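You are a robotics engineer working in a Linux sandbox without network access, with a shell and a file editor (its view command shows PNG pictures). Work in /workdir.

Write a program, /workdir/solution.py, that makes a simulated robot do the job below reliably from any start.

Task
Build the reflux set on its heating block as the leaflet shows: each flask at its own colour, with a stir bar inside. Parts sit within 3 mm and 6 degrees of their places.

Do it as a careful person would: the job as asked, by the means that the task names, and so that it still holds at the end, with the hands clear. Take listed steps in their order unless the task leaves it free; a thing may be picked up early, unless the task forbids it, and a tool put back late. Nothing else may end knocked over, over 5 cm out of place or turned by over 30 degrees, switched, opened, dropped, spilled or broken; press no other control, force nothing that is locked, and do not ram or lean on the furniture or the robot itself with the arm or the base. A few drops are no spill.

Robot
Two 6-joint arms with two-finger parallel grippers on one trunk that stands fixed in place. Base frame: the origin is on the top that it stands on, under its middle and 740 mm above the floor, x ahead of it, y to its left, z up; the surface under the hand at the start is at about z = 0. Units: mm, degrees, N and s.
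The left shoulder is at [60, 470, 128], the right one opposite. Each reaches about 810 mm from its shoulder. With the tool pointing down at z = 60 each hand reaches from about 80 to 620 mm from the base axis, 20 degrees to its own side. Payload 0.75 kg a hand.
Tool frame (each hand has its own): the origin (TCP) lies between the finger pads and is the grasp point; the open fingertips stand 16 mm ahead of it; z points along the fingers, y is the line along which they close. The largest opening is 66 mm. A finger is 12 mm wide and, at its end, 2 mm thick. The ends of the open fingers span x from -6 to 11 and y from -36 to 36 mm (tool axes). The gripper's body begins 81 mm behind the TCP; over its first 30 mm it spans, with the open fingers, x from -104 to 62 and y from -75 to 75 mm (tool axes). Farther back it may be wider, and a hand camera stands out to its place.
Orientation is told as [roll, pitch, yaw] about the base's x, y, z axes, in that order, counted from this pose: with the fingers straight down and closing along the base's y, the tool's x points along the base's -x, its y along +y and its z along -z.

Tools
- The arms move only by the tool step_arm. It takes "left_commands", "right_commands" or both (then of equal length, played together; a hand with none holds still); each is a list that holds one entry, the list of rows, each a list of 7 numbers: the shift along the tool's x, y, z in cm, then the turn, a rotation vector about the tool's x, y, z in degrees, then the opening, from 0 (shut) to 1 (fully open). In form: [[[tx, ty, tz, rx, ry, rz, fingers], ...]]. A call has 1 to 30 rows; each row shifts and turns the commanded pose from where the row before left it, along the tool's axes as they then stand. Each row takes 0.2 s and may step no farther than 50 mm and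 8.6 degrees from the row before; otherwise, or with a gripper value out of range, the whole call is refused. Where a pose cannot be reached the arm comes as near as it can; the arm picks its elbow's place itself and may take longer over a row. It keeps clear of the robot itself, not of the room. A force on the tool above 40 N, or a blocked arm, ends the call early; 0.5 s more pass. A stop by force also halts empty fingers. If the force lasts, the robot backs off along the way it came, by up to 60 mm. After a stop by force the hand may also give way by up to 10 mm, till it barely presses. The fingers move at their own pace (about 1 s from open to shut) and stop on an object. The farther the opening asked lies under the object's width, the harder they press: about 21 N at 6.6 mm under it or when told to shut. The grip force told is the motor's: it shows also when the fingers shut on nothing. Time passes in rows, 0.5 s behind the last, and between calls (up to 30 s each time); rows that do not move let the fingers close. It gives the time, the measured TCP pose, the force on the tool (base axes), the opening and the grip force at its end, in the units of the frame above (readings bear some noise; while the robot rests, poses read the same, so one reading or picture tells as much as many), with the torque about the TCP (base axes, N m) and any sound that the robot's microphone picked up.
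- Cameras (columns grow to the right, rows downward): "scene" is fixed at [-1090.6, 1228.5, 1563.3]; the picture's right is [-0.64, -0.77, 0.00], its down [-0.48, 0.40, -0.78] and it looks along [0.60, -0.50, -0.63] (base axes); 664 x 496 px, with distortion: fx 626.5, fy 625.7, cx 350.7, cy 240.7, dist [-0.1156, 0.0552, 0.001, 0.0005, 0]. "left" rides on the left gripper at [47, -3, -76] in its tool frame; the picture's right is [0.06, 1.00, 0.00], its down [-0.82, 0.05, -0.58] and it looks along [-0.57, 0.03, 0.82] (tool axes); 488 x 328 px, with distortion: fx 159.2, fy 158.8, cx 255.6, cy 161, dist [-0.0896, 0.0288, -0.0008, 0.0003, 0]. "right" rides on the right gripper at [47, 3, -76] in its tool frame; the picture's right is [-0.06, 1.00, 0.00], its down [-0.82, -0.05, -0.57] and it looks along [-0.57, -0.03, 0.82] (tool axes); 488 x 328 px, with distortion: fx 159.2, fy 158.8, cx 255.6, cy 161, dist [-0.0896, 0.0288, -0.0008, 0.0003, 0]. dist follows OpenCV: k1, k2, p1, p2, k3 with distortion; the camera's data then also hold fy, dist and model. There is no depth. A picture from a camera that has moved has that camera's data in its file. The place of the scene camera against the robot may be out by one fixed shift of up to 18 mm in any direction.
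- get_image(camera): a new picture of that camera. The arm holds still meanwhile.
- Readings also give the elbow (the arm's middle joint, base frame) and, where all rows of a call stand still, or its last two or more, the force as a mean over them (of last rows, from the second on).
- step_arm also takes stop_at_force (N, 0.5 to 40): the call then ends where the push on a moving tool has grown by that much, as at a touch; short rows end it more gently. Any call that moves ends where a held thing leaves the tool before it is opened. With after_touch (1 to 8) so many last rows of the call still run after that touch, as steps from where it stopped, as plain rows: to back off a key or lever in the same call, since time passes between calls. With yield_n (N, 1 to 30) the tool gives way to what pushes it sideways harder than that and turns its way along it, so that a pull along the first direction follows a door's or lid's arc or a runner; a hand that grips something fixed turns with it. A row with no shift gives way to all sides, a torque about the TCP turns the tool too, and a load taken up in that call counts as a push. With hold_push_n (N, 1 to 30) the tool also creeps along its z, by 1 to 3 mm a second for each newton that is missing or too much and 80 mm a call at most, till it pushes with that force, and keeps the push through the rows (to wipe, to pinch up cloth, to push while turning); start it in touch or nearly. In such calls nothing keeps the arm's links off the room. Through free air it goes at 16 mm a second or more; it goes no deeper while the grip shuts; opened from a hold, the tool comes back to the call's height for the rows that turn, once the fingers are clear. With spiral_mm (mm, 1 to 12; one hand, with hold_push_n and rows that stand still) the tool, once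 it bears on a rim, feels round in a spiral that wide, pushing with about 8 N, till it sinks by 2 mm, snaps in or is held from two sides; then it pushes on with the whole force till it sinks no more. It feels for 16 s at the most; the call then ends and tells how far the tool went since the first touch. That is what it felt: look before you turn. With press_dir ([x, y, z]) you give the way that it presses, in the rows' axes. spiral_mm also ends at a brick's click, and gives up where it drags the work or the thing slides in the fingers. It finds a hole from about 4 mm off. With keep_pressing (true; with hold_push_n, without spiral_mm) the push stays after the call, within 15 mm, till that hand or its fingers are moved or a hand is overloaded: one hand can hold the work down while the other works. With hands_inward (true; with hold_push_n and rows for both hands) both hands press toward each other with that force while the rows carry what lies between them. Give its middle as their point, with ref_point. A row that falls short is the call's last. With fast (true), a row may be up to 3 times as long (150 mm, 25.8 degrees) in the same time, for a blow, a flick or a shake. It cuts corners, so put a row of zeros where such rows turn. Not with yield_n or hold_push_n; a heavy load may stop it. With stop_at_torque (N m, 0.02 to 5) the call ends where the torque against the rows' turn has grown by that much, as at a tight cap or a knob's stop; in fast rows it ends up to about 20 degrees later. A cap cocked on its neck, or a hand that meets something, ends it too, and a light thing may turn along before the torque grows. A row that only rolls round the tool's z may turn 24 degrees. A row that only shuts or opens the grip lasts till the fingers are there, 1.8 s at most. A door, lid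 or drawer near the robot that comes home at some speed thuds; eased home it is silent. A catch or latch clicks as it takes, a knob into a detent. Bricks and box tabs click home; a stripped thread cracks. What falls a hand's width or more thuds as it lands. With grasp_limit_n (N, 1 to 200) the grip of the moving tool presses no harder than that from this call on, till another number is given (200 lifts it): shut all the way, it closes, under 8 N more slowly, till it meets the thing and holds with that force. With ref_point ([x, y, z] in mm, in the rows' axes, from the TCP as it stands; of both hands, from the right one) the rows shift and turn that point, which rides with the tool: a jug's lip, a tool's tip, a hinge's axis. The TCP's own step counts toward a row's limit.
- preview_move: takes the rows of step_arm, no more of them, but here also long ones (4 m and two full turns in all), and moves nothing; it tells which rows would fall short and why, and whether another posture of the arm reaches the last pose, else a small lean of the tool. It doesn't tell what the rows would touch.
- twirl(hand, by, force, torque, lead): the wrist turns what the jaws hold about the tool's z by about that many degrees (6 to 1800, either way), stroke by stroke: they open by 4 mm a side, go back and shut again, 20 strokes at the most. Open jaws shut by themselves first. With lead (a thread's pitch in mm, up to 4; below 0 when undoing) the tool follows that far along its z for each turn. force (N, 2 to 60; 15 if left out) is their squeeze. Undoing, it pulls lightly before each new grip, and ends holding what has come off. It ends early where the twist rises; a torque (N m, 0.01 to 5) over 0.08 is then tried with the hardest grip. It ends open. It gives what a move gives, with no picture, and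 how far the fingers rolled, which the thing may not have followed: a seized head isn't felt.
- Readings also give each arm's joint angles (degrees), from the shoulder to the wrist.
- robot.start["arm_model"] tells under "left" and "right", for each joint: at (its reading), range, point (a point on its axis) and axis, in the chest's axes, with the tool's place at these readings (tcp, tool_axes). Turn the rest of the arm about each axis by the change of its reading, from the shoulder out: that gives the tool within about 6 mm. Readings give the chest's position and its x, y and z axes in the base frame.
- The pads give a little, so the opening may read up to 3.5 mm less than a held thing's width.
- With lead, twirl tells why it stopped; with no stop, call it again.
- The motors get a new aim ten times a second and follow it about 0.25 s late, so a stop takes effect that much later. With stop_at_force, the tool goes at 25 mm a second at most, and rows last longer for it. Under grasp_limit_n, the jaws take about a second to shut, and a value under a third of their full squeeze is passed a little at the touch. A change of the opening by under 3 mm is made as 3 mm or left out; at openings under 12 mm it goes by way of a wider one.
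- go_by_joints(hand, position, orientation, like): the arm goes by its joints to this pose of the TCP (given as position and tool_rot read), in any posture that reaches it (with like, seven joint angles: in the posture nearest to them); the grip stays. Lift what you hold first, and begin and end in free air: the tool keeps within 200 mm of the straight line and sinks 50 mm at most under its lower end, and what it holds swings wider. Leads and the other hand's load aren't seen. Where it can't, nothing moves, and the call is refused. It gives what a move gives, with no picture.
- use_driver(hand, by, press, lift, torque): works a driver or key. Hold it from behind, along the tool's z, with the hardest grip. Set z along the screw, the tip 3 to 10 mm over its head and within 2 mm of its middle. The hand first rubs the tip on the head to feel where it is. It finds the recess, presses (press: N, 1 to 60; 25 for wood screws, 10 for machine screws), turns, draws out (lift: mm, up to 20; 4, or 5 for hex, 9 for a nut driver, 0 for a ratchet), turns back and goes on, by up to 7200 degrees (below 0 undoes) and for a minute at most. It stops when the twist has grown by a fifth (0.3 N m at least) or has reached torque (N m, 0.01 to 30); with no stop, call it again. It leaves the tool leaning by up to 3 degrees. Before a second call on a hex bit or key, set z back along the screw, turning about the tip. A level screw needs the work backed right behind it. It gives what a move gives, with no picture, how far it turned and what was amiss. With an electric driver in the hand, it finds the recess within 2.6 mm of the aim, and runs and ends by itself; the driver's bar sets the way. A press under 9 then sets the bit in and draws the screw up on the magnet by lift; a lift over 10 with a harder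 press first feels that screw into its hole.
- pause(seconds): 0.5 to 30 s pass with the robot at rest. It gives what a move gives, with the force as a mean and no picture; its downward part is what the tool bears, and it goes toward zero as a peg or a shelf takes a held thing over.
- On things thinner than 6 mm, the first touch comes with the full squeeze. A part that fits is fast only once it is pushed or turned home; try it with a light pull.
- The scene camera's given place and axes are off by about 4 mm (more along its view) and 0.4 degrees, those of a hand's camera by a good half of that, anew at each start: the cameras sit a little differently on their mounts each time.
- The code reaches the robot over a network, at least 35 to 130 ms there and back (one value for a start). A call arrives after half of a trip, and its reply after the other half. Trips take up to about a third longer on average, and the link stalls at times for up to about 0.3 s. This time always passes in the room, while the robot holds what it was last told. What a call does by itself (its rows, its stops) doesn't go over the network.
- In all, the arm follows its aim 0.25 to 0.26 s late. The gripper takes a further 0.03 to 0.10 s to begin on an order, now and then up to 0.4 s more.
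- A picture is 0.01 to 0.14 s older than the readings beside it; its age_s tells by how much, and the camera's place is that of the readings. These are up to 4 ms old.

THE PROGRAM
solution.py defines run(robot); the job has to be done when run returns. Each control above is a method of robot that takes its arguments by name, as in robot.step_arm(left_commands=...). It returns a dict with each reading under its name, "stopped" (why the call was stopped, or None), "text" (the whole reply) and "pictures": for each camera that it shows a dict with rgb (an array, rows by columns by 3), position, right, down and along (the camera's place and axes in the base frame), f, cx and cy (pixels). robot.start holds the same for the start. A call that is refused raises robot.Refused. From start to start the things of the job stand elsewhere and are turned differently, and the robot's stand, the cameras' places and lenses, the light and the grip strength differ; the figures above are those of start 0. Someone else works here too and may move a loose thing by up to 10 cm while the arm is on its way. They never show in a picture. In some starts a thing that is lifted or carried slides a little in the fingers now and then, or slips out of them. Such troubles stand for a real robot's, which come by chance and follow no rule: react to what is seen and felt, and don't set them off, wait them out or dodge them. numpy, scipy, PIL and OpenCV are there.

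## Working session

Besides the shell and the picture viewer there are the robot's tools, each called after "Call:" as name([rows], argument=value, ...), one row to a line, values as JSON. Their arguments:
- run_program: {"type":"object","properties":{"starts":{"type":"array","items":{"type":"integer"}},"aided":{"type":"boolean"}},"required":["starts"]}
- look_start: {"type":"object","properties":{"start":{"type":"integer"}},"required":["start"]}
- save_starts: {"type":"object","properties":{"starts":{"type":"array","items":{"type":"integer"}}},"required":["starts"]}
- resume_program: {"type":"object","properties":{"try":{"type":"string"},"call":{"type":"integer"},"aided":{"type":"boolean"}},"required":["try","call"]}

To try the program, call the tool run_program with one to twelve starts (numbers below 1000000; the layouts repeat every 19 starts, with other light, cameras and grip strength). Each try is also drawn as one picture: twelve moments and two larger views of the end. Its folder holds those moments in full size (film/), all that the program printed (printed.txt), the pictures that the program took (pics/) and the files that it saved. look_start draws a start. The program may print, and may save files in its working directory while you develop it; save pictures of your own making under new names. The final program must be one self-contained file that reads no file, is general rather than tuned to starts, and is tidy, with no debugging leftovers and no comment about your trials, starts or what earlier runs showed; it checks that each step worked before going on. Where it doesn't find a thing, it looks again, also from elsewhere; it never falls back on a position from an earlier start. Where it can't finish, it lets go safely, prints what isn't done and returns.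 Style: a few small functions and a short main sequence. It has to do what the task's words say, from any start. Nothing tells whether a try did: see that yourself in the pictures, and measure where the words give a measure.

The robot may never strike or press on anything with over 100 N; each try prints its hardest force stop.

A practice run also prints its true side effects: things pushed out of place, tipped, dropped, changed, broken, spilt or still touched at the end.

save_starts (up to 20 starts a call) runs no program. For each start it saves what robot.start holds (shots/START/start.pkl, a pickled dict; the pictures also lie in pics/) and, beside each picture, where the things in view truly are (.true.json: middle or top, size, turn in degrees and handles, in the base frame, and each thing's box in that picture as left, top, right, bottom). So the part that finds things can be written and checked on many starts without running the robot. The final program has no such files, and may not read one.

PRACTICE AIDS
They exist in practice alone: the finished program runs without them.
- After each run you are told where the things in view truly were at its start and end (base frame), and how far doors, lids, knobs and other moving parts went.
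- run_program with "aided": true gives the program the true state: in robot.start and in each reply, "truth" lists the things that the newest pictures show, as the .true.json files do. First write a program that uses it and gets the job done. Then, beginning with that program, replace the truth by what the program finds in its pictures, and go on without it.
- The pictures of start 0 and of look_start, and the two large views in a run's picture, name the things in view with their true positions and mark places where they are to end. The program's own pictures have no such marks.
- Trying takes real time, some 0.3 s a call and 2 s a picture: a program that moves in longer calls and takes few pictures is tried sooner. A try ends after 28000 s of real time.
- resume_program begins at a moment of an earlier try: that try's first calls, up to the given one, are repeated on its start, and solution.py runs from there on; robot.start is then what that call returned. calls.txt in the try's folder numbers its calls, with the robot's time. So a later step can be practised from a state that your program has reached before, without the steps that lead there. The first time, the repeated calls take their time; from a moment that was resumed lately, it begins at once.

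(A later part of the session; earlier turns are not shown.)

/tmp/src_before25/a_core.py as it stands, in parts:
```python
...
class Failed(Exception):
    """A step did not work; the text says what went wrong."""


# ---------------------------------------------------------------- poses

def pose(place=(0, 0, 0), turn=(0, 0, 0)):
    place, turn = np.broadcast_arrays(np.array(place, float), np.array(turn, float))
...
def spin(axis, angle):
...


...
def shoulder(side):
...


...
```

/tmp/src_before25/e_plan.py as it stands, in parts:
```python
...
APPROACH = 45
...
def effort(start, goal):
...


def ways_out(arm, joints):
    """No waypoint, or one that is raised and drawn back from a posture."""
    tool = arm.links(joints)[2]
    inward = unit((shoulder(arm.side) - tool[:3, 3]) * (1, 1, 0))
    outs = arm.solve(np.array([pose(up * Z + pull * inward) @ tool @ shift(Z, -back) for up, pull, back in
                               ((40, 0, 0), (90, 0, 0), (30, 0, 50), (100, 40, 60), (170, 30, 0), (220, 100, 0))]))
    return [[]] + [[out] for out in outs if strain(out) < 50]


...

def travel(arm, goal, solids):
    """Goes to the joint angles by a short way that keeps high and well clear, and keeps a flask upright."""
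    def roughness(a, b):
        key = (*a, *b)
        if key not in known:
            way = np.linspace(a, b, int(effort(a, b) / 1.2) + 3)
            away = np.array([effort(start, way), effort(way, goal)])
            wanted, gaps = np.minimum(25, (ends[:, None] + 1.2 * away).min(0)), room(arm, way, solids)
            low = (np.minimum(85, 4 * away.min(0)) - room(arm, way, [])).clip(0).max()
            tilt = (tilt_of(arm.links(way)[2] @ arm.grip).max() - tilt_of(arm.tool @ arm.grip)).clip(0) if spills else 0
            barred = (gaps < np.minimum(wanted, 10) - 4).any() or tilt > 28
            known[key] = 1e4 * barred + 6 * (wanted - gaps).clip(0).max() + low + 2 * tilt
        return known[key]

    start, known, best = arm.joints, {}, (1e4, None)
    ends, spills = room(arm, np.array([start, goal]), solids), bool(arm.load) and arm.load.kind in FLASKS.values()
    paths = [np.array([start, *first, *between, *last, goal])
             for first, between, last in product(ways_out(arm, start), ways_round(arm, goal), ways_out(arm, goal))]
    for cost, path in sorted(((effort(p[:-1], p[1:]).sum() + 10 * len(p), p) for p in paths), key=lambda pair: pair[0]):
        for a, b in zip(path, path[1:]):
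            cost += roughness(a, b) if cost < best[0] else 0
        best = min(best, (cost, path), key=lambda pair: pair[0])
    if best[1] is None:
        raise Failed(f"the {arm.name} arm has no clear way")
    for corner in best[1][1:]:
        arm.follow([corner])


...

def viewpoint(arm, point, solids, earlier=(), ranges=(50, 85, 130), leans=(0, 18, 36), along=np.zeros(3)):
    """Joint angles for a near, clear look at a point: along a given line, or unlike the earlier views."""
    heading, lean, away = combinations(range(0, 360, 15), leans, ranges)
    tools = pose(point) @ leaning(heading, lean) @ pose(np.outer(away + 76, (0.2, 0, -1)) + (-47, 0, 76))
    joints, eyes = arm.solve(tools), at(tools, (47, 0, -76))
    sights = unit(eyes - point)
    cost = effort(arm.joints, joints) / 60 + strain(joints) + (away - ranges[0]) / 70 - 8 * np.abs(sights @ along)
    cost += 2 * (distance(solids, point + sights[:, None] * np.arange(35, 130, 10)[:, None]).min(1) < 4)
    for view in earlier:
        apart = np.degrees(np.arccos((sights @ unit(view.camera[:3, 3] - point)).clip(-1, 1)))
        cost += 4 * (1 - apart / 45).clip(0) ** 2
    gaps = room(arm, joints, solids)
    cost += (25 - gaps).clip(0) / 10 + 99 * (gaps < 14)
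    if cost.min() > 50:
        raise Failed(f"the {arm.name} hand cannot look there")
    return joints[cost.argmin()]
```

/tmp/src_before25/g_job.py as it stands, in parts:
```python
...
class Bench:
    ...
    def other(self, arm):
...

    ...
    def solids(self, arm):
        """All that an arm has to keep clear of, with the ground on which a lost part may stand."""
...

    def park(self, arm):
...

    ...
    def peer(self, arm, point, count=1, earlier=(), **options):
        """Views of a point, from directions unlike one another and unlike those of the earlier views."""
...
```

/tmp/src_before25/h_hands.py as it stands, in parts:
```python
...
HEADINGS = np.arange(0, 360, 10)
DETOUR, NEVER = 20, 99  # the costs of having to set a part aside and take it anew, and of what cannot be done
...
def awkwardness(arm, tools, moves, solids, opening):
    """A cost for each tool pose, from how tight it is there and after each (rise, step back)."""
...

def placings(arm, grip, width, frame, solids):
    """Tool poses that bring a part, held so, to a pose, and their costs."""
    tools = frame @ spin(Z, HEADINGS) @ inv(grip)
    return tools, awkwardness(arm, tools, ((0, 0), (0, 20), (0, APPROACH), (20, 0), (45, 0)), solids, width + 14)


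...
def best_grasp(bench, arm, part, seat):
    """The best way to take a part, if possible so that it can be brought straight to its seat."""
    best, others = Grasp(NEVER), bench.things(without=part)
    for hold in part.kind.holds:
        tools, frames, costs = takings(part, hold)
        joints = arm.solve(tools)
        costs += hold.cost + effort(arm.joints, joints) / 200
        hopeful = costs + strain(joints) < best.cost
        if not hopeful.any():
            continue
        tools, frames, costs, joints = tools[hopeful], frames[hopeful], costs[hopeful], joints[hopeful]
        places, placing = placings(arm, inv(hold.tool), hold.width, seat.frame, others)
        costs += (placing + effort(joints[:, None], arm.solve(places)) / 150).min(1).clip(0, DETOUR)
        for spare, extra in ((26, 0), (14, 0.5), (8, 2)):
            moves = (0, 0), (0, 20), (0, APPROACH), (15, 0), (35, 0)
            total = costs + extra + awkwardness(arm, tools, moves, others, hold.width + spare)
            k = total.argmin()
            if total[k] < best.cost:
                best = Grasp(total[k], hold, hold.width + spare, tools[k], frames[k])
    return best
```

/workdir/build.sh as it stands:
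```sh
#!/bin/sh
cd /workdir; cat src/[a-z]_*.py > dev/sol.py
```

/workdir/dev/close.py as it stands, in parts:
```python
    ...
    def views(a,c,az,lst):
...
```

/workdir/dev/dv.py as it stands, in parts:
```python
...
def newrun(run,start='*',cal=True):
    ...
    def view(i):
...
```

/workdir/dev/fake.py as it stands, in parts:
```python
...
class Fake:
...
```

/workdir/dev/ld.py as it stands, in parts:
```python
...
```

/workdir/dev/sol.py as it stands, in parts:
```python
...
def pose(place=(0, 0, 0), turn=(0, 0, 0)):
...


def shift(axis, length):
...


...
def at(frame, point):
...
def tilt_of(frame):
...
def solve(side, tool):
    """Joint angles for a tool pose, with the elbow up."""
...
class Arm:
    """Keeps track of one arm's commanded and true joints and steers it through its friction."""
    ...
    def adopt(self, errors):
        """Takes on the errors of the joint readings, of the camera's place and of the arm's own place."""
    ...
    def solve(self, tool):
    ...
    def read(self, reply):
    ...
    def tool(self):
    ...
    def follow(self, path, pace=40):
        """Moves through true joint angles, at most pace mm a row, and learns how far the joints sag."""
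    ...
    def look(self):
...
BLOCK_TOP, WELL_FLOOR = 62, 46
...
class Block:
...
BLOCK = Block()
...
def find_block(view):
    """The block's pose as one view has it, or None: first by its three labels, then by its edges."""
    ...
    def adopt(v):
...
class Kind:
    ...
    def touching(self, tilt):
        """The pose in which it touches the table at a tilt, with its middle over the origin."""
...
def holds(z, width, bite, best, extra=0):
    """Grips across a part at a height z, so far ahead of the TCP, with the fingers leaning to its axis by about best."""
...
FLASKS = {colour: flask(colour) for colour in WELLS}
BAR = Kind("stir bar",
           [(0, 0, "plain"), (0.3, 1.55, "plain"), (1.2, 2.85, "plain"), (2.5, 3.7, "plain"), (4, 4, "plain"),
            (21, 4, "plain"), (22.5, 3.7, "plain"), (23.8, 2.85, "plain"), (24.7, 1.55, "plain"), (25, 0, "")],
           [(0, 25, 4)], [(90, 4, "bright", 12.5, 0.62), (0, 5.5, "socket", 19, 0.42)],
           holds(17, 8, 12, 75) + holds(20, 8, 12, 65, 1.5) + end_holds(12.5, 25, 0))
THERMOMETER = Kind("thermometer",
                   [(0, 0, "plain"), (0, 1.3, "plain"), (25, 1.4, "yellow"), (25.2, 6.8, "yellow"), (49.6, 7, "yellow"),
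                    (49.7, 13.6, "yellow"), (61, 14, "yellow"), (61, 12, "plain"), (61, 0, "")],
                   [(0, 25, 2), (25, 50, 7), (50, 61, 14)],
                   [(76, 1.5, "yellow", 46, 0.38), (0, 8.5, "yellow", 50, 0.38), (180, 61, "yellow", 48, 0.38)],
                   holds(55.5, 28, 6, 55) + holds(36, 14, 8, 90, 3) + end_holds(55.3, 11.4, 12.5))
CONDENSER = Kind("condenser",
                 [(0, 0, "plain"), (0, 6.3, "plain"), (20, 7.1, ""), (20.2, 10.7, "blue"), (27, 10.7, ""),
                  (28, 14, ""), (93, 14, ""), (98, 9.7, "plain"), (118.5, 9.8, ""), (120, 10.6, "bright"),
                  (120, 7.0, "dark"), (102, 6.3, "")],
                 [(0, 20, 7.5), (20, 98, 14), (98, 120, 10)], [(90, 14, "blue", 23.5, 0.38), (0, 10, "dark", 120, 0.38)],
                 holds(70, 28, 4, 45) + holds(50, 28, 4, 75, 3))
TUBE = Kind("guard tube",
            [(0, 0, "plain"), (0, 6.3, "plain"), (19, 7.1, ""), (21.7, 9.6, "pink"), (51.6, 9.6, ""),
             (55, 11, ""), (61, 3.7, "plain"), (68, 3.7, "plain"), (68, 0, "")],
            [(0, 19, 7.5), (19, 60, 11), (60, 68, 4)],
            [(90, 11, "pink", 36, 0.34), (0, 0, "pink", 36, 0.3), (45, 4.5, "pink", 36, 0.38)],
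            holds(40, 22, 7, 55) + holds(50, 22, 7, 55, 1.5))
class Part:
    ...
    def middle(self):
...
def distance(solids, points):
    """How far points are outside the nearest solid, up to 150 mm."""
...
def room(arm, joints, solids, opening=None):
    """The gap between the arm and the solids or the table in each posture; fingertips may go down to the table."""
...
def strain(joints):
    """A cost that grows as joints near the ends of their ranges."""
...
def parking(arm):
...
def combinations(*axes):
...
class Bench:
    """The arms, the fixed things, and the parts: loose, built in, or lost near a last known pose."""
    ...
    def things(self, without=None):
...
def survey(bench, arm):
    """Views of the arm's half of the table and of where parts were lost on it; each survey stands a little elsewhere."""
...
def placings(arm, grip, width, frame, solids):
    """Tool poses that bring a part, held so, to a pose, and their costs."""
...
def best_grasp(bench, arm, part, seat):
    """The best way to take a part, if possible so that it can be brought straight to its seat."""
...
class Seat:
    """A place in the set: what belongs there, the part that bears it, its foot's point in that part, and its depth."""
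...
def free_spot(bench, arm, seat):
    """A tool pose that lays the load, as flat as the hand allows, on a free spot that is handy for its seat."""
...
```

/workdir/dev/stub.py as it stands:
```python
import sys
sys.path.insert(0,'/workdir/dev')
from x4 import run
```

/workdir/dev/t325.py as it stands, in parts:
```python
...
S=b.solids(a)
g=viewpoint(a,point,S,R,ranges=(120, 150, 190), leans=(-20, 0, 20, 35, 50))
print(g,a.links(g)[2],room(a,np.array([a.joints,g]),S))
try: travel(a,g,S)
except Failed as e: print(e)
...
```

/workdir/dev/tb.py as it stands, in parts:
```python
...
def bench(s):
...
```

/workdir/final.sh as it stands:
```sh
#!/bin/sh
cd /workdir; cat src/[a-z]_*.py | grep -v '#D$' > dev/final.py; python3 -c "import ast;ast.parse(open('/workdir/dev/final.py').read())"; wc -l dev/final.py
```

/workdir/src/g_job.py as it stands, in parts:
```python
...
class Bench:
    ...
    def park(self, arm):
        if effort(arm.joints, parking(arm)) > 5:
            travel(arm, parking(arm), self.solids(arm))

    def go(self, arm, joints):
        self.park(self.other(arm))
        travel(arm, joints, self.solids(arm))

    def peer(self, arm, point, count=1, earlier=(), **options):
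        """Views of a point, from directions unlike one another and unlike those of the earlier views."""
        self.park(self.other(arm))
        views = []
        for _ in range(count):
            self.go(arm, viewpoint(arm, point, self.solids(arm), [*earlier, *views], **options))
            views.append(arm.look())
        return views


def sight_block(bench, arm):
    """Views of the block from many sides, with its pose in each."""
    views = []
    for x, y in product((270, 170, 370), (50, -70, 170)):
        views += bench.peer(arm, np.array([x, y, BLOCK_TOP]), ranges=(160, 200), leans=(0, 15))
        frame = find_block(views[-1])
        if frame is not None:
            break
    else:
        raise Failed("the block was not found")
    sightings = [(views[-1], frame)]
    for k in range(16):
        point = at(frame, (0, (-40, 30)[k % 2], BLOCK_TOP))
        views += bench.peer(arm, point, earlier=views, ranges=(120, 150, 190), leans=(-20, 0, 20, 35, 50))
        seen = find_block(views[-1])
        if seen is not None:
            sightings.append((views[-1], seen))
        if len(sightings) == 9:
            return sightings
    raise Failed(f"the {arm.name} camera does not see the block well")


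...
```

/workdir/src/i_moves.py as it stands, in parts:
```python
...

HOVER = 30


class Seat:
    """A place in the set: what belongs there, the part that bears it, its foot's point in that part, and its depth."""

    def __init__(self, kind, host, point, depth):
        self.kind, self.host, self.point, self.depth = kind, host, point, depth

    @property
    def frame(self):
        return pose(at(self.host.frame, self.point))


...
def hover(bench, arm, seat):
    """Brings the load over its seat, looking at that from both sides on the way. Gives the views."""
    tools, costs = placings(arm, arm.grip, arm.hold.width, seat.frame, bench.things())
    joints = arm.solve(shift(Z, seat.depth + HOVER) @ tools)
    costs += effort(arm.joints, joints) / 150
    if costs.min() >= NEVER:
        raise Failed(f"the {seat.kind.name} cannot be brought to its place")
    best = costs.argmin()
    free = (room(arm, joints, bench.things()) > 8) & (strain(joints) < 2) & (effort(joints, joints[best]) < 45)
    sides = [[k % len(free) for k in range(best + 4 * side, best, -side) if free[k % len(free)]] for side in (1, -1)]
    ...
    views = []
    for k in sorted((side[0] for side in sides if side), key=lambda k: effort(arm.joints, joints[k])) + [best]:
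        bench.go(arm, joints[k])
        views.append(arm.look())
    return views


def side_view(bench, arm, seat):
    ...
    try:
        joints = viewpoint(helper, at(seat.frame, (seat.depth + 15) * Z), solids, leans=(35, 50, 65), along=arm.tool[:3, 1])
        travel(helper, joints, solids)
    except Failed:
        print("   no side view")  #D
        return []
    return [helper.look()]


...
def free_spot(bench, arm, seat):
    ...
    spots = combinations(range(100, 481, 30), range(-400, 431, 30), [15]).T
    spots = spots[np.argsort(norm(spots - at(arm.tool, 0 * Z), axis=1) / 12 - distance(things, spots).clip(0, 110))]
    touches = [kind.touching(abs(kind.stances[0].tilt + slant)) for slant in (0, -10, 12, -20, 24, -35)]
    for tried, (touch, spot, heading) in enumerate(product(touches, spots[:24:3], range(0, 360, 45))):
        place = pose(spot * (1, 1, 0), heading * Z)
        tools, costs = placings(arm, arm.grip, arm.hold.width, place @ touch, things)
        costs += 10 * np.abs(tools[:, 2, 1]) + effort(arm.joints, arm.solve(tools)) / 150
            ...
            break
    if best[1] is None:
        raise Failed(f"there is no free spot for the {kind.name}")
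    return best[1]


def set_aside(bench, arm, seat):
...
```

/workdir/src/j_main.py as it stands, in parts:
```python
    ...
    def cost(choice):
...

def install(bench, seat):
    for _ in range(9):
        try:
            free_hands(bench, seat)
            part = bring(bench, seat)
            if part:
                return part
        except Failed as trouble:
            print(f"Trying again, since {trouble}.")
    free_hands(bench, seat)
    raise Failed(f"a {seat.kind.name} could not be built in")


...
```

```bash
cd /workdir/dev; cat > t323.py <<'E'
from dv import *
from fake import Fake
import time
KINDS={k.name:k for k in [*FLASKS.values(),BAR,THERMOMETER,CONDENSER,TUBE]}
L=newrun(28,323)
b=Bench(Fake())
b.block,b.fixtures=L['block'],L['fixtures']
b.loose=[Part(KINDS[n],f) for n,f in L['loose']];b.built=[Part(KINDS[n],f) for n,f in L['built']]
for a in b.arms: a.bias*=0;a.motors=a.aim=parking(a);a.adopt(L['cal_'+a.name])
x=L['views'][-1];print(x['h'],x['load'],len(L['views']))
x=[v for v in L['views'] if v['load']][-1]
a=b.arms[1];a.motors=a.aim=x['motors'];a.gap=26.8;a.load=Part(CONDENSER,np.eye(4));g=x['grip'].copy()
a.hold=min(CONDENSER.holds,key=lambda h:norm(inv(h.tool)-g))
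print(g)
G=pose(turn=-13.8*Y)@g;G[:3,3]=g[:3,3]+[8.06,-0.53,36.32];a.grip=G;print(G,inv(G))
host=[p for p in b.built if p.kind is FLASKS['red']][0];seat=Seat(CONDENSER,host,48*Z,20)
print(a.joints,a.tool@G)
tools,costs=placings(a,a.grip,a.hold.width,seat.frame,b.things());print(costs.round(1));print(a.solve(shift(Z,50)@tools)[:,2].round())
t=time.time()
try: print(free_spot(b,a,seat))
except Failed as e: print(e)
print(time.time()-t)
kind=CONDENSER;things=b.things()
spots = combinations(range(100, 481, 30), range(-400, 431, 30), [15]).T
spots = spots[np.argsort(norm(spots - at(a.tool, 0 * Z), axis=1) / 12 - distance(things, spots).clip(0, 110))]
print(spots[:24:3],distance(things,spots[:24:3]))
for tilt in (90,80,70,55,40):
  print(tilt,[min(placings(a,a.grip,28,pose(s*(1,1,0),h*Z)@kind.touching(tilt),things)[1].min() for h in range(0,360,45)).round(1) for s in spots[:24:3]])
E
python3 t323.py
```

```text
right condenser 213
[[-0.71  0.   -0.71 49.86]
 [-0.    1.    0.   -0.  ]
 [ 0.71  0.   -0.71 52.59]
 [ 0.    0.    0.    1.  ]]
[[-0.86  0.   -0.52 57.92]
 [-0.    1.    0.   -0.53]
 [ 0.52  0.   -0.86 88.91]
 [ 0.    0.    0.    1.  ]] [[ -0.86  -0.     0.52   3.46]
 [  0.     1.     0.     0.52]
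 [ -0.52   0.    -0.86 106.05]
 [  0.     0.     0.     1.  ]]
[ 77.51  29.46  61.44 -24.22  50.61  36.  ] [[  0.62  -0.77  -0.14 269.12]
 [  0.75   0.64  -0.18 142.61]
 [  0.23  -0.     0.97 107.24]
 [  0.     0.     0.     1.  ]]
[101.5 101.5 101.4 101.4 101.4 101.4 101.    0.8 100.2 101.4 101.4 101.4 101.4 101.5 101.5 101.5 101.8 102.2 102.8 103.5 104.3 105.2 106.  106.7 107.7 110.  108.2 106.9 106.2 105.4 104.6
 103.8 103.  102.4 101.9 101.5]
[12. 12. 12. 12. 12. 12. 12. 12. 12. 12. 12. 12. 12. 12. 12. 12. 12. 12. 12. 12. 12. 12. 12. 12. 12. 12. 12. 12. 12. 12. 12. 12. 12. 12. 12. 12.]
there is no free spot for the condenser
0.30466175079345703
[[280. 320.  15.]
 [340. 290.  15.]
 [340. 350.  15.]
 [340. 380.  15.]
 [250. 350.  15.]
 [310. 290.  15.]
 [400. 410.  15.]
 [250. 380.  15.]] [114.58 107.67 114.37 123.86 104.72  93.27  99.87  90.24]
90 [np.float64(101.9), np.float64(101.1), np.float64(104.9), np.float64(104.9), np.float64(104.9), np.float64(100.5), np.float64(104.9), np.float64(104.9)]
80 [np.float64(101.6), np.float64(100.8), np.float64(104.1), np.float64(104.2), np.float64(104.1), np.float64(100.2), np.float64(104.2), np.float64(104.1)]
70 [np.float64(101.5), np.float64(100.7), np.float64(103.5), np.float64(103.5), np.float64(103.5), np.float64(100.1), np.float64(103.6), np.float64(103.5)]
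55 [np.float64(101.4), np.float64(100.7), np.float64(102.9), np.float64(102.9), np.float64(102.8), np.float64(100.2), np.float64(103.0), np.float64(102.9)]
40 [np.float64(102.5), np.float64(101.5), np.float64(102.6), np.float64(102.6), np.float64(102.5), np.float64(100.1), np.float64(102.7), np.float64(102.6)]
```

```bash
cd /workdir
python3 - <<'E'
import re
def sub(f,a,b):
    s=open('/workdir/src/'+f).read();assert s.count(a)==1,(f,a,s.count(a));open('/workdir/src/'+f,'w').write(s.replace(a,b))
sub('a_core.py','''    """A step did not work; the text says what went wrong."""
''','''    """A step did not work; the text says what went wrong."""


class NoWay(Failed):
    """A move was not begun, since no clear way was found for it."""
''')
sub('e_plan.py','''                               ((40, 0, 0), (90, 0, 0), (30, 0, 50), (100, 40, 60), (170, 30, 0), (220, 100, 0))]))
''','''                               ((40, 0, 0), (90, 0, 0), (30, 0, 50), (100, 40, 60), (170, 30, 0), (220, 100, 0),
                                (50, 70, 0), (100, 150, 0))]))
''')
sub('e_plan.py','''def travel(arm, goal, solids):
    """Goes to the joint angles by a short way that keeps high and well clear, and keeps a flask upright."""
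''','''def route(arm, goal, solids):
    """The corners of a short way to the joint angles that keeps high and well clear, and a flask upright, if any."""
''')
sub('e_plan.py','''    start, known, best = arm.joints, {}, (1e4, None)
''','''    start, known, best = arm.joints, {}, (1e4, [])
''')
sub('e_plan.py','''    if best[1] is None:
        raise Failed(f"the {arm.name} arm has no clear way")
    for corner in best[1][1:]:
        arm.follow([corner])
''','''    return list(best[1][1:])


def travel(arm, goals, solids):
    """Goes to the first of several sets of joint angles to which there is a clear way."""
    corners = next(filter(None, (route(arm, goal, solids) for goal in goals)), None)
    if not corners:
        raise NoWay(f"the {arm.name} arm has no clear way")
    for corner in corners:
        arm.follow([corner])


def cheapest(choices, costs, limit):
    """The cheapest choice and some others that cost less than the limit, in order."""
    order = np.argsort(costs)[[0, 1, 3, 6, 12, 24]]
    return choices[order[costs[order] < limit]]
''')
sub('e_plan.py','''def viewpoint(arm, point, solids, earlier=(), ranges=(50, 85, 130), leans=(0, 18, 36), along=np.zeros(3)):
    """Joint angles for a near, clear look at a point: along a given line, or unlike the earlier views."""
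''','''def viewpoints(arm, point, solids, earlier=(), ranges=(50, 85, 130), leans=(0, 18, 36), along=np.zeros(3)):
    """Sets of joint angles for a near, clear look at a point: along a given line, or unlike the earlier views."""
''')
sub('e_plan.py','''    cost += (25 - gaps).clip(0) / 10 + 99 * (gaps < 14)
    if cost.min() > 50:
        raise Failed(f"the {arm.name} hand cannot look there")
    return joints[cost.argmin()]
''','''    return cheapest(joints, cost + (25 - gaps).clip(0) / 10 + 99 * (gaps < 14), 50)
''')
sub('g_job.py','''            travel(arm, parking(arm), self.solids(arm))

    def go(self, arm, joints):
        self.park(self.other(arm))
        travel(arm, joints, self.solids(arm))
''','''            travel(arm, [parking(arm)], self.solids(arm))

    def go(self, arm, *goals):
        self.park(self.other(arm))
        travel(arm, goals, self.solids(arm))
''')
sub('g_job.py','''self.go(arm, viewpoint(arm, point, self.solids(arm), [*earlier, *views], **options))''','''self.go(arm, *viewpoints(arm, point, self.solids(arm), [*earlier, *views], **options))''')
sub('g_job.py','''        views += bench.peer(arm, np.array([x, y, BLOCK_TOP]), ranges=(160, 200), leans=(0, 15))
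        frame = find_block(views[-1])
        if frame is not None:
            break
''','''        with suppress(NoWay):
            views += bench.peer(arm, np.array([x, y, BLOCK_TOP]), ranges=(160, 200), leans=(0, 15))
            frame = find_block(views[-1])
            if frame is not None:
                break
''')
sub('g_job.py','''        views += bench.peer(arm, point, earlier=views, ranges=(120, 150, 190), leans=(-20, 0, 20, 35, 50))
        seen = find_block(views[-1])
        if seen is not None:
            sightings.append((views[-1], seen))
''','''        with suppress(NoWay):
            views += bench.peer(arm, point, earlier=views, ranges=(120, 150, 190), leans=(-20, 0, 20, 35, 50))
            seen = find_block(views[-1])
            sightings += [] if seen is None else [(views[-1], seen)]
''')
sub('h_hands.py','''def placings(arm, grip, width, frame, solids):
    """Tool poses that bring a part, held so, to a pose, and their costs."""
    tools = frame @ spin(Z, HEADINGS) @ inv(grip)
    return tools, awkwardness(arm, tools, ((0, 0), (0, 20), (0, APPROACH), (20, 0), (45, 0)), solids, width + 14)
''','''def placings(arm, grip, width, frame, drop, solids):
    """Tool poses that bring a part, held so, down by drop to a pose, and their costs."""
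    tools = frame @ spin(Z, HEADINGS) @ inv(grip)
    return tools, awkwardness(arm, tools, ((0, 0), (0, 20), (0, APPROACH), (20, 0), (drop, 0)), solids, width + 14)
''')
sub('h_hands.py','placings(arm, inv(hold.tool), hold.width, seat.frame, others)','placings(arm, inv(hold.tool), hold.width, seat.frame, seat.drop, others)')
sub('i_moves.py','''HOVER = 30


class Seat:
    """A place in the set: what belongs there, the part that bears it, its foot's point in that part, and its depth."""

    def __init__(self, kind, host, point, depth):
        self.kind, self.host, self.point, self.depth = kind, host, point, depth
''','''class Seat:
    """A place in the set: what belongs there, the part that bears it, its foot's point in that part, and its depth."""

    def __init__(self, kind, host, point, depth):
        self.kind, self.host, self.point, self.depth = kind, host, point, depth
        self.drop = depth + 30  # how far above its place a part is held to be looked at
''')
sub('i_moves.py','''    tools, costs = placings(arm, arm.grip, arm.hold.width, seat.frame, bench.things())
    joints = arm.solve(shift(Z, seat.depth + HOVER) @ tools)
''','''    tools, costs = placings(arm, arm.grip, arm.hold.width, seat.frame, seat.drop, bench.things())
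    joints = arm.solve(shift(Z, seat.drop) @ tools)
''')
sub('i_moves.py','''    for k in sorted((side[0] for side in sides if side), key=lambda k: effort(arm.joints, joints[k])) + [best]:
        bench.go(arm, joints[k])
        views.append(arm.look())
    return views
''','''    for k in sorted((side[0] for side in sides if side), key=lambda k: effort(arm.joints, joints[k])):
        with suppress(NoWay):
            bench.go(arm, joints[k])
            views.append(arm.look())
    bench.go(arm, *cheapest(joints, costs, NEVER))
    return views + [arm.look()]
''')
sub('i_moves.py','''    try:
        joints = viewpoint(helper, at(seat.frame, (seat.depth + 15) * Z), solids, leans=(35, 50, 65), along=arm.tool[:3, 1])
        travel(helper, joints, solids)
    except Failed:
''','''    goals = viewpoints(helper, at(seat.frame, (seat.depth + 15) * Z), solids, leans=(35, 50, 65), along=arm.tool[:3, 1])
    try:
        travel(helper, goals, solids)
    except Failed:
''')
sub('i_moves.py','''    spots = spots[np.argsort(norm(spots - at(arm.tool, 0 * Z), axis=1) / 12 - distance(things, spots).clip(0, 110))]
''','''    stretch = (np.abs(norm(spots - shoulder(arm.side), axis=1) - 420) - 120).clip(0)
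    spots = spots[np.argsort(stretch + norm(spots - at(arm.tool, 0 * Z), axis=1) / 12 - distance(things, spots).clip(0, 110))]
''')
sub('i_moves.py','placings(arm, arm.grip, arm.hold.width, place @ touch, things)','placings(arm, arm.grip, arm.hold.width, place @ touch, 40, things)')
sub('j_main.py','placings(arm, arm.grip, arm.hold.width, seat.frame, bench.things())','placings(arm, arm.grip, arm.hold.width, seat.frame, seat.drop, bench.things())')
E
./build.sh; grep -n "HOVER\|viewpoint(" src/*.py; cd dev; cat t_plan.py t_spot.py; sed -i 's/g=viewpoint(/g=viewpoints(/; s/leans=(-20, 0, 20, 35, 50))$/leans=(-20, 0, 20, 35, 50))[0]/; s/travel(a,g,S)/print(route(a,g,S))/' t325.py; python3 t325.py | tail -8; sed -i 's/seat.frame,b.things())/seat.frame,seat.drop,b.things())/; /^kind=CONDENSER/,$d' t323.py; python3 t323.py | tail -9
```

```text
from tb import *
import sys
for s in range(19)[int(sys.argv[1])::2]:
    b=bench(s);blk=Part(BLOCK,b.block);o=[]
    for c,y in WELLS.items():
        b.loose=[p for p in b.loose if p.kind is not FLASKS[c]];b.built.append(Part(FLASKS[c],b.block@pose((0,y,46))))
    for host in list(b.built):
        seat=Seat(BAR,host,65*Z,3)
        g,a,p=min(((best_grasp(b,a,p,seat),a,p) for a in b.arms for p in b.loose if p.kind is BAR),key=lambda r:r[0].cost)
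        bite=(inv(g.tool)@g.frame@inv(inv(g.hold.tool))@pose((1,0,g.hold.bite)))[2,3]
        o.append('%s %.1f w%d L%.0f t%.0f bite%.1f'%(a.name[0],g.cost,g.hold.width,180-tilt_of(g.hold.tool),tilt_of(p.frame),bite));b.loose.remove(p)
    p=[p for p in b.loose if p.kind is THERMOMETER][0];seat=Seat(THERMOMETER,blk,(0,-120,37),25);g=min((best_grasp(b,a,p,seat) for a in b.arms),key=lambda g:g.cost)
    print(s,' | '.join(o),'| therm %.1f w%d L%.0f'%(g.cost,g.hold.width,180-tilt_of(g.hold.tool)),flush=True)
from tb import *
import sys
for s in (17,3)[int(sys.argv[1])::2]:
    b=bench(s);blk=Part(BLOCK,b.block)
    for kind,y,z in ((CONDENSER,0,94),(FLASKS['red'],68,46),(TUBE,0,195),(THERMOMETER,-120,37),(BAR,0,111)):
        seat=Seat(kind,blk,(0,y,z),20);part=[p for p in b.loose if p.kind is kind][0];b.loose.remove(part)
        for arm in b.arms:
            arm.motors=arm.solve(pose(at(seat.frame,60*Z))@leaning(-60*arm.side,45));o=[]
            for h in [kind.holds[0],kind.holds[3],kind.holds[10]]:
                arm.load,arm.hold,arm.grip=part,h,inv(h.tool);t=time.time()
                try: T=free_spot(b,arm,seat);F=T@arm.grip;o.append('L%d f%d: %s %.0f %.0fs'%(180-tilt_of(h.tool),h.tool[1,1]<0,F[:2,3].round(),min(best_grasp(b,a,Part(kind,F),seat).cost for a in b.arms),time.time()-t))
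                except Failed: o.append('L%d f%d: NONE'%(180-tilt_of(h.tool),h.tool[1,1]<0))
            arm.load=None;arm.motors=parking(arm);print(s,kind.name,arm.name,' | '.join(o),flush=True)
        b.loose.append(part)
 [ -0.71  -0.5    0.5   53.89]
 [ -0.57  -0.    -0.82 174.02]
 [  0.     0.     0.     1.  ]] [38.44 16.53]
[array([ 51.95,  20.82,  60.44,  18.59,  90.65, 113.06]), array([ 49.92,  46.46,  34.65,  32.72,  86.19, -68.58])]
[] []
[array([ 48.45,  26.36,  60.31,  33.3 ,  82.31, -72.86])] [52.   45.96 40.55 35.66 31.11 26.92 23.08 19.62 16.53]
[array([ 46.17,   9.65,  75.8 ,  33.6 ,  84.6 , -74.09])] [106.43  91.8   77.1   62.57  48.75  36.78  28.39  21.84  16.53]
[38.44 31.77 20.35 10.61  2.76 -3.05 -6.72 -8.19 -7.42 -3.98  1.91  9.79  9.91  9.45  9.52 10.1  11.18 12.71 14.64 16.53]
 [  0.     0.     0.     1.  ]]
[101.5 101.5 101.4 101.4 101.4 101.4 101.4 101.4 101.4 101.4 101.4 101.4 101.4 101.5 101.5 101.5 101.8 102.2 102.8 103.5 104.4 105.3 106.1 106.8 107.8 110.1 108.3 107.  106.3 105.5 104.6
 103.8 103.  102.4 101.9 101.5]
[12. 12. 12. 12. 12. 12. 12. 12. 12. 12. 12. 12. 12. 12. 12. 12. 12. 12. 12. 12. 12. 12. 12. 12. 12. 12. 12. 12. 12. 12. 12. 12. 12. 12. 12. 12.]
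[[   0.66   -0.03    0.75   54.04]
 [  -0.15   -0.98    0.09 -129.91]
 [   0.74   -0.17   -0.65   23.9 ]
 [   0.      0.      0.      1.  ]]
0.5463602542877197
```

```bash
cd /workdir/dev; cat > t_ways.py <<'E'
from tb import *
import sys,sol
rng=np.random.default_rng(int(sys.argv[1]))
stat=Counter();_route=sol.route;slow=[0]
def route(a,g,s):
    t=time.time();r=_route(a,g,s);stat['route' if r else 'noroute']+=1;slow[0]=max(slow[0],time.time()-t);return r
sol.route=route
class V:
    def __init__(s,arm): s.camera=arm.tool@pose((47,0,-76))
sol.Arm.look=lambda a:V(a)
for n in range(25):
    b=Bench(Fake());F=pose((rng.uniform(195,335),rng.uniform(5,140),rng.uniform(-12,5)))
    for arm in b.arms:
        views=b.peer(arm,np.array([270,50,62]),ranges=(160, 200), leans=(0, 15))
        for k in range(10):
            try: views+=b.peer(arm,at(F,(0,(-40,30)[k%2],62)),earlier=views,ranges=(120, 150, 190), leans=(-20, 0, 20, 35, 50))
            except NoWay: stat['NOWAY']+=1
        stat['survey%d'%len(survey(b,arm))]+=1
print(stat,slow)
E
(OMP_NUM_THREADS=1 python3 t_ways.py 0 & OMP_NUM_THREADS=1 python3 t_ways.py 1; wait); nproc
```

```text
Counter({'route': 1600, 'survey20': 50}) [0.11328458786010742]
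Counter({'route': 1600, 'survey20': 50}) [0.13614988327026367]
2
```

```bash
cd /workdir/dev; cat > t_spot.py <<'E'
"free_spot + the way there, for ordinary and slid holds"
from tb import *
import sys
rng=np.random.default_rng(1)
for s in range(19)[int(sys.argv[1])::2]:
    b=bench(s);blk=Part(BLOCK,b.block);o=[]
    for kind,y,z in ((CONDENSER,0,94),(FLASKS['red'],68,46),(TUBE,0,195),(THERMOMETER,-120,37),(BAR,0,111)):
        seat=Seat(kind,blk,(0,y,z),20);part=[p for p in b.loose if p.kind is kind][0];b.loose.remove(part)
        for arm in b.arms:
            h=kind.holds[rng.integers(4)];grip=shift(Z,h.bite)@spin(Y,rng.uniform(-14,14))@shift(Z,-h.bite)@inv(h.tool)@shift(Z,-rng.uniform(0,35)*(kind is CONDENSER))
            arm.load,arm.hold,arm.grip,arm.gap=part,h,grip,h.width-1
            tools=shift(Z,50)@seat.frame@spin(Z,HEADINGS)@inv(grip);J=arm.solve(tools);c=strain(J)+99*(room(arm,J,b.things())<10)
            if c.min()<50:
                arm.motors=J[c.argmin()];t=time.time()
                try:
                    T=free_spot(b,arm,seat);F=T@arm.grip
                    way=route(arm,arm.solve(shift(Z,40)@T),b.solids(arm))
                    cost=min(best_grasp(b,a,Part(kind,pose((*Part(kind,F).middle[:2],0))@spin(Z,np.degrees(np.arctan2(F[1,2],F[0,2])))@kind.touching(kind.stances[0].tilt)),seat).cost for a in b.arms)
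                    o.append('%s%s t%.0f c%.0f%s'%(kind.name[0],arm.name[0],tilt_of(F),cost,'' if way else ' NOWAY'))
                except Failed: o.append('%s%s NONE L%d'%(kind.name[0],arm.name[0],180-tilt_of(grip)))
            arm.load=None;arm.motors=parking(arm);arm.gap=66
        b.loose.append(part)
    print(s,' | '.join(o),flush=True)
E
(OMP_NUM_THREADS=1 timeout 550 python3 t_spot.py 0 & OMP_NUM_THREADS=1 timeout 550 python3 t_spot.py 1; wait)
```

```text
1 cl t90 c1 | cr t90 c2 | rl t0 c0 | rr t0 c1 | gl t80 c1 | gr t90 c2 | tl t76 c1 | tr t76 c1 | sl t90 c2 | sr t90 c1
0 cl t90 c1 | cr t90 c2 | rl t0 c1 | rr t0 c1 | gl t80 c1 | gr t90 c1 | tl t76 c1 | tr t76 c1 | sl t90 c1 | sr t90 c1
3 cl t90 c1 | cr t90 c1 | rl t0 c1 | rr t0 c1 | gl t70 c1 | tl t76 c1 | tr t76 c1 | sl t90 c1 | sr t90 c1
2 cl t90 c1 | cr t90 c1 | rl t0 c0 | rr t0 c1 | gl t70 c1 | tl t76 c1 | tr t76 c1 | sl t90 c1 | sr t90 c2
5 cl t90 c2 | cr t90 c1 | rl t0 c0 | rr t0 c1 | gl t90 c1 | gr t90 c1 | tl t76 c1 | tr t76 c1 | sl t90 c1 | sr t90 c1
7 cl t80 c2 | cr t90 c1 | rl t0 c0 | rr t0 c1 | gl t90 c2 | gr t90 c1 | tl t76 c1 | tr t76 c1 | sl t90 c1 | sr t90 c1
4 cl t90 c2 | cr t90 c2 | rl t0 c0 | rr t0 c1 | gl t90 c1 | gr t90 c1 | tl t76 c1 | tr t76 c1 | sl t90 c2 | sr t90 c1
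9 cl t90 c1 | cr t90 c1 | rl t0 c0 | rr t0 c1 | gl t90 c1 | gr t90 c1 | tl t76 c1 | tr t76 c1 | sl t90 c1 | sr t90 c2
6 cl t80 c1 | cr t90 c1 | rl t0 c0 | rr t0 c1 | gl t90 c1 | gr t90 c1 | tl t76 c1 | tr t76 c1 | sl t90 c1 | sr t90 c2
11 cl t90 c1 | rl t0 c0 | gl t90 c1 | gr t80 c1 | tl t76 c1 | tr t76 c1 | sl t90 c1 | sr t90 c2
13 cl t90 c1 | cr t80 c1 | rl t0 c1 | rr t0 c1 | gl t90 c1 | gr t90 c1 | tl t76 c1 | tr t76 c1 | sl t90 c2 | sr t90 c2
8 cl t90 c1 | cr t90 c2 | rl t0 c1 | rr t0 c1 | gl t90 c1 | gr t90 c1 | tl t76 c1 | tr t76 c1 | sl t90 c1 | sr t90 c2
15 cl t80 c2 | cr t90 c2 | rl t0 c0 | rr t0 c1 | gl t90 c2 | gr t90 c1 | tl t76 c1 | tr t76 c1 | sl t90 c1 | sr t90 c2
10 cl t90 c2 | cr t80 c2 | rl t0 c0 | rr t0 c1 | gl t90 c1 | gr t80 c2 | tl t76 c1 | tr t76 c1 | sl t90 c1 | sr t90 c1
17 cl t90 c1 | cr t90 c1 | rl t0 c0 | rr t0 c1 | gl t90 c1 | gr t90 c1 | tl t66 c1 | tr t76 c1 | sl t90 c1 | sr t90 c2
12 cl t90 c1 | cr t80 c1 | rl t0 c0 | rr t0 c1 | gl t90 c1 | gr t90 c1 | tl t76 c1 | tr t76 c1 | sl t90 c1 | sr t90 c2
14 cl t80 c1 | cr t90 c2 | rl t0 c0 | rr t0 c1 | gl t90 c1 | gr t90 c1 | tl t76 c1 | tr t76 c1 | sl t90 c1 | sr t90 c2
16 cl t90 c1 | cr t90 c2 | rl t0 c0 | rr t0 c1 | gl t90 c1 | gr t90 c1 | tl t66 c1 | tr t76 c1 | sl t90 c1 | sr t90 c1
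18 cl t90 c1 | cr t90 c1 | rl t0 c0 | rr t0 c1 | gl t90 c1 | gr t90 c1 | tl t76 c1 | tr t76 c1 | sl t90 c1 | sr t90 c1
```

```bash
cd /workdir; python3 - <<'E'
def sub(f,a,b):
    s=open('/workdir/src/'+f).read();assert s.count(a)==1,(f,a,s.count(a));open('/workdir/src/'+f,'w').write(s.replace(a,b))
sub('j_main.py','''def install(bench, seat):
    for _ in range(9):
        try:
''','''def install(bench, seat):
    """Fills a seat and gives the part. Tries again after a trouble, until the same one has come up four times."""
    troubles = Counter()
    for _ in range(10):
        try:
''')
sub('j_main.py','''            print(f"Trying again, since {trouble}.")
''','''            troubles[str(trouble)] += 1
            if troubles[str(trouble)] == 4:
                break
            print(f"Trying again, since {trouble}.")
''')
E
./build.sh; ./final.sh; awk 'length>124{print FILENAME": "FNR": "length}' dev/final.py; cp dev/stub.py solution.py
```

```text
1495 dev/final.py
dev/final.py: 1315: 126
```

```bash
cd /workdir; python3 - <<'E'
def sub(f,a,b):
    s=open('/workdir/src/'+f).read();assert s.count(a)==1,(f,a,s.count(a));open('/workdir/src/'+f,'w').write(s.replace(a,b))
sub('i_moves.py','''    stretch = (np.abs(norm(spots - shoulder(arm.side), axis=1) - 420) - 120).clip(0)
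    spots = spots[np.argsort(stretch + norm(spots - at(arm.tool, 0 * Z), axis=1) / 12 - distance(things, spots).clip(0, 110))]
''','''    unhandy = (np.abs(norm(spots - shoulder(arm.side), axis=1) - 420) - 120).clip(0)
    unhandy += norm(spots - at(arm.tool, 0 * Z), axis=1) / 12
    spots = spots[np.argsort(unhandy - distance(things, spots).clip(0, 110))]
''')
E
./build.sh; ./final.sh; awk 'length>124{print FILENAME": "FNR": "length}' dev/final.py
```

```text
1496 dev/final.py
```

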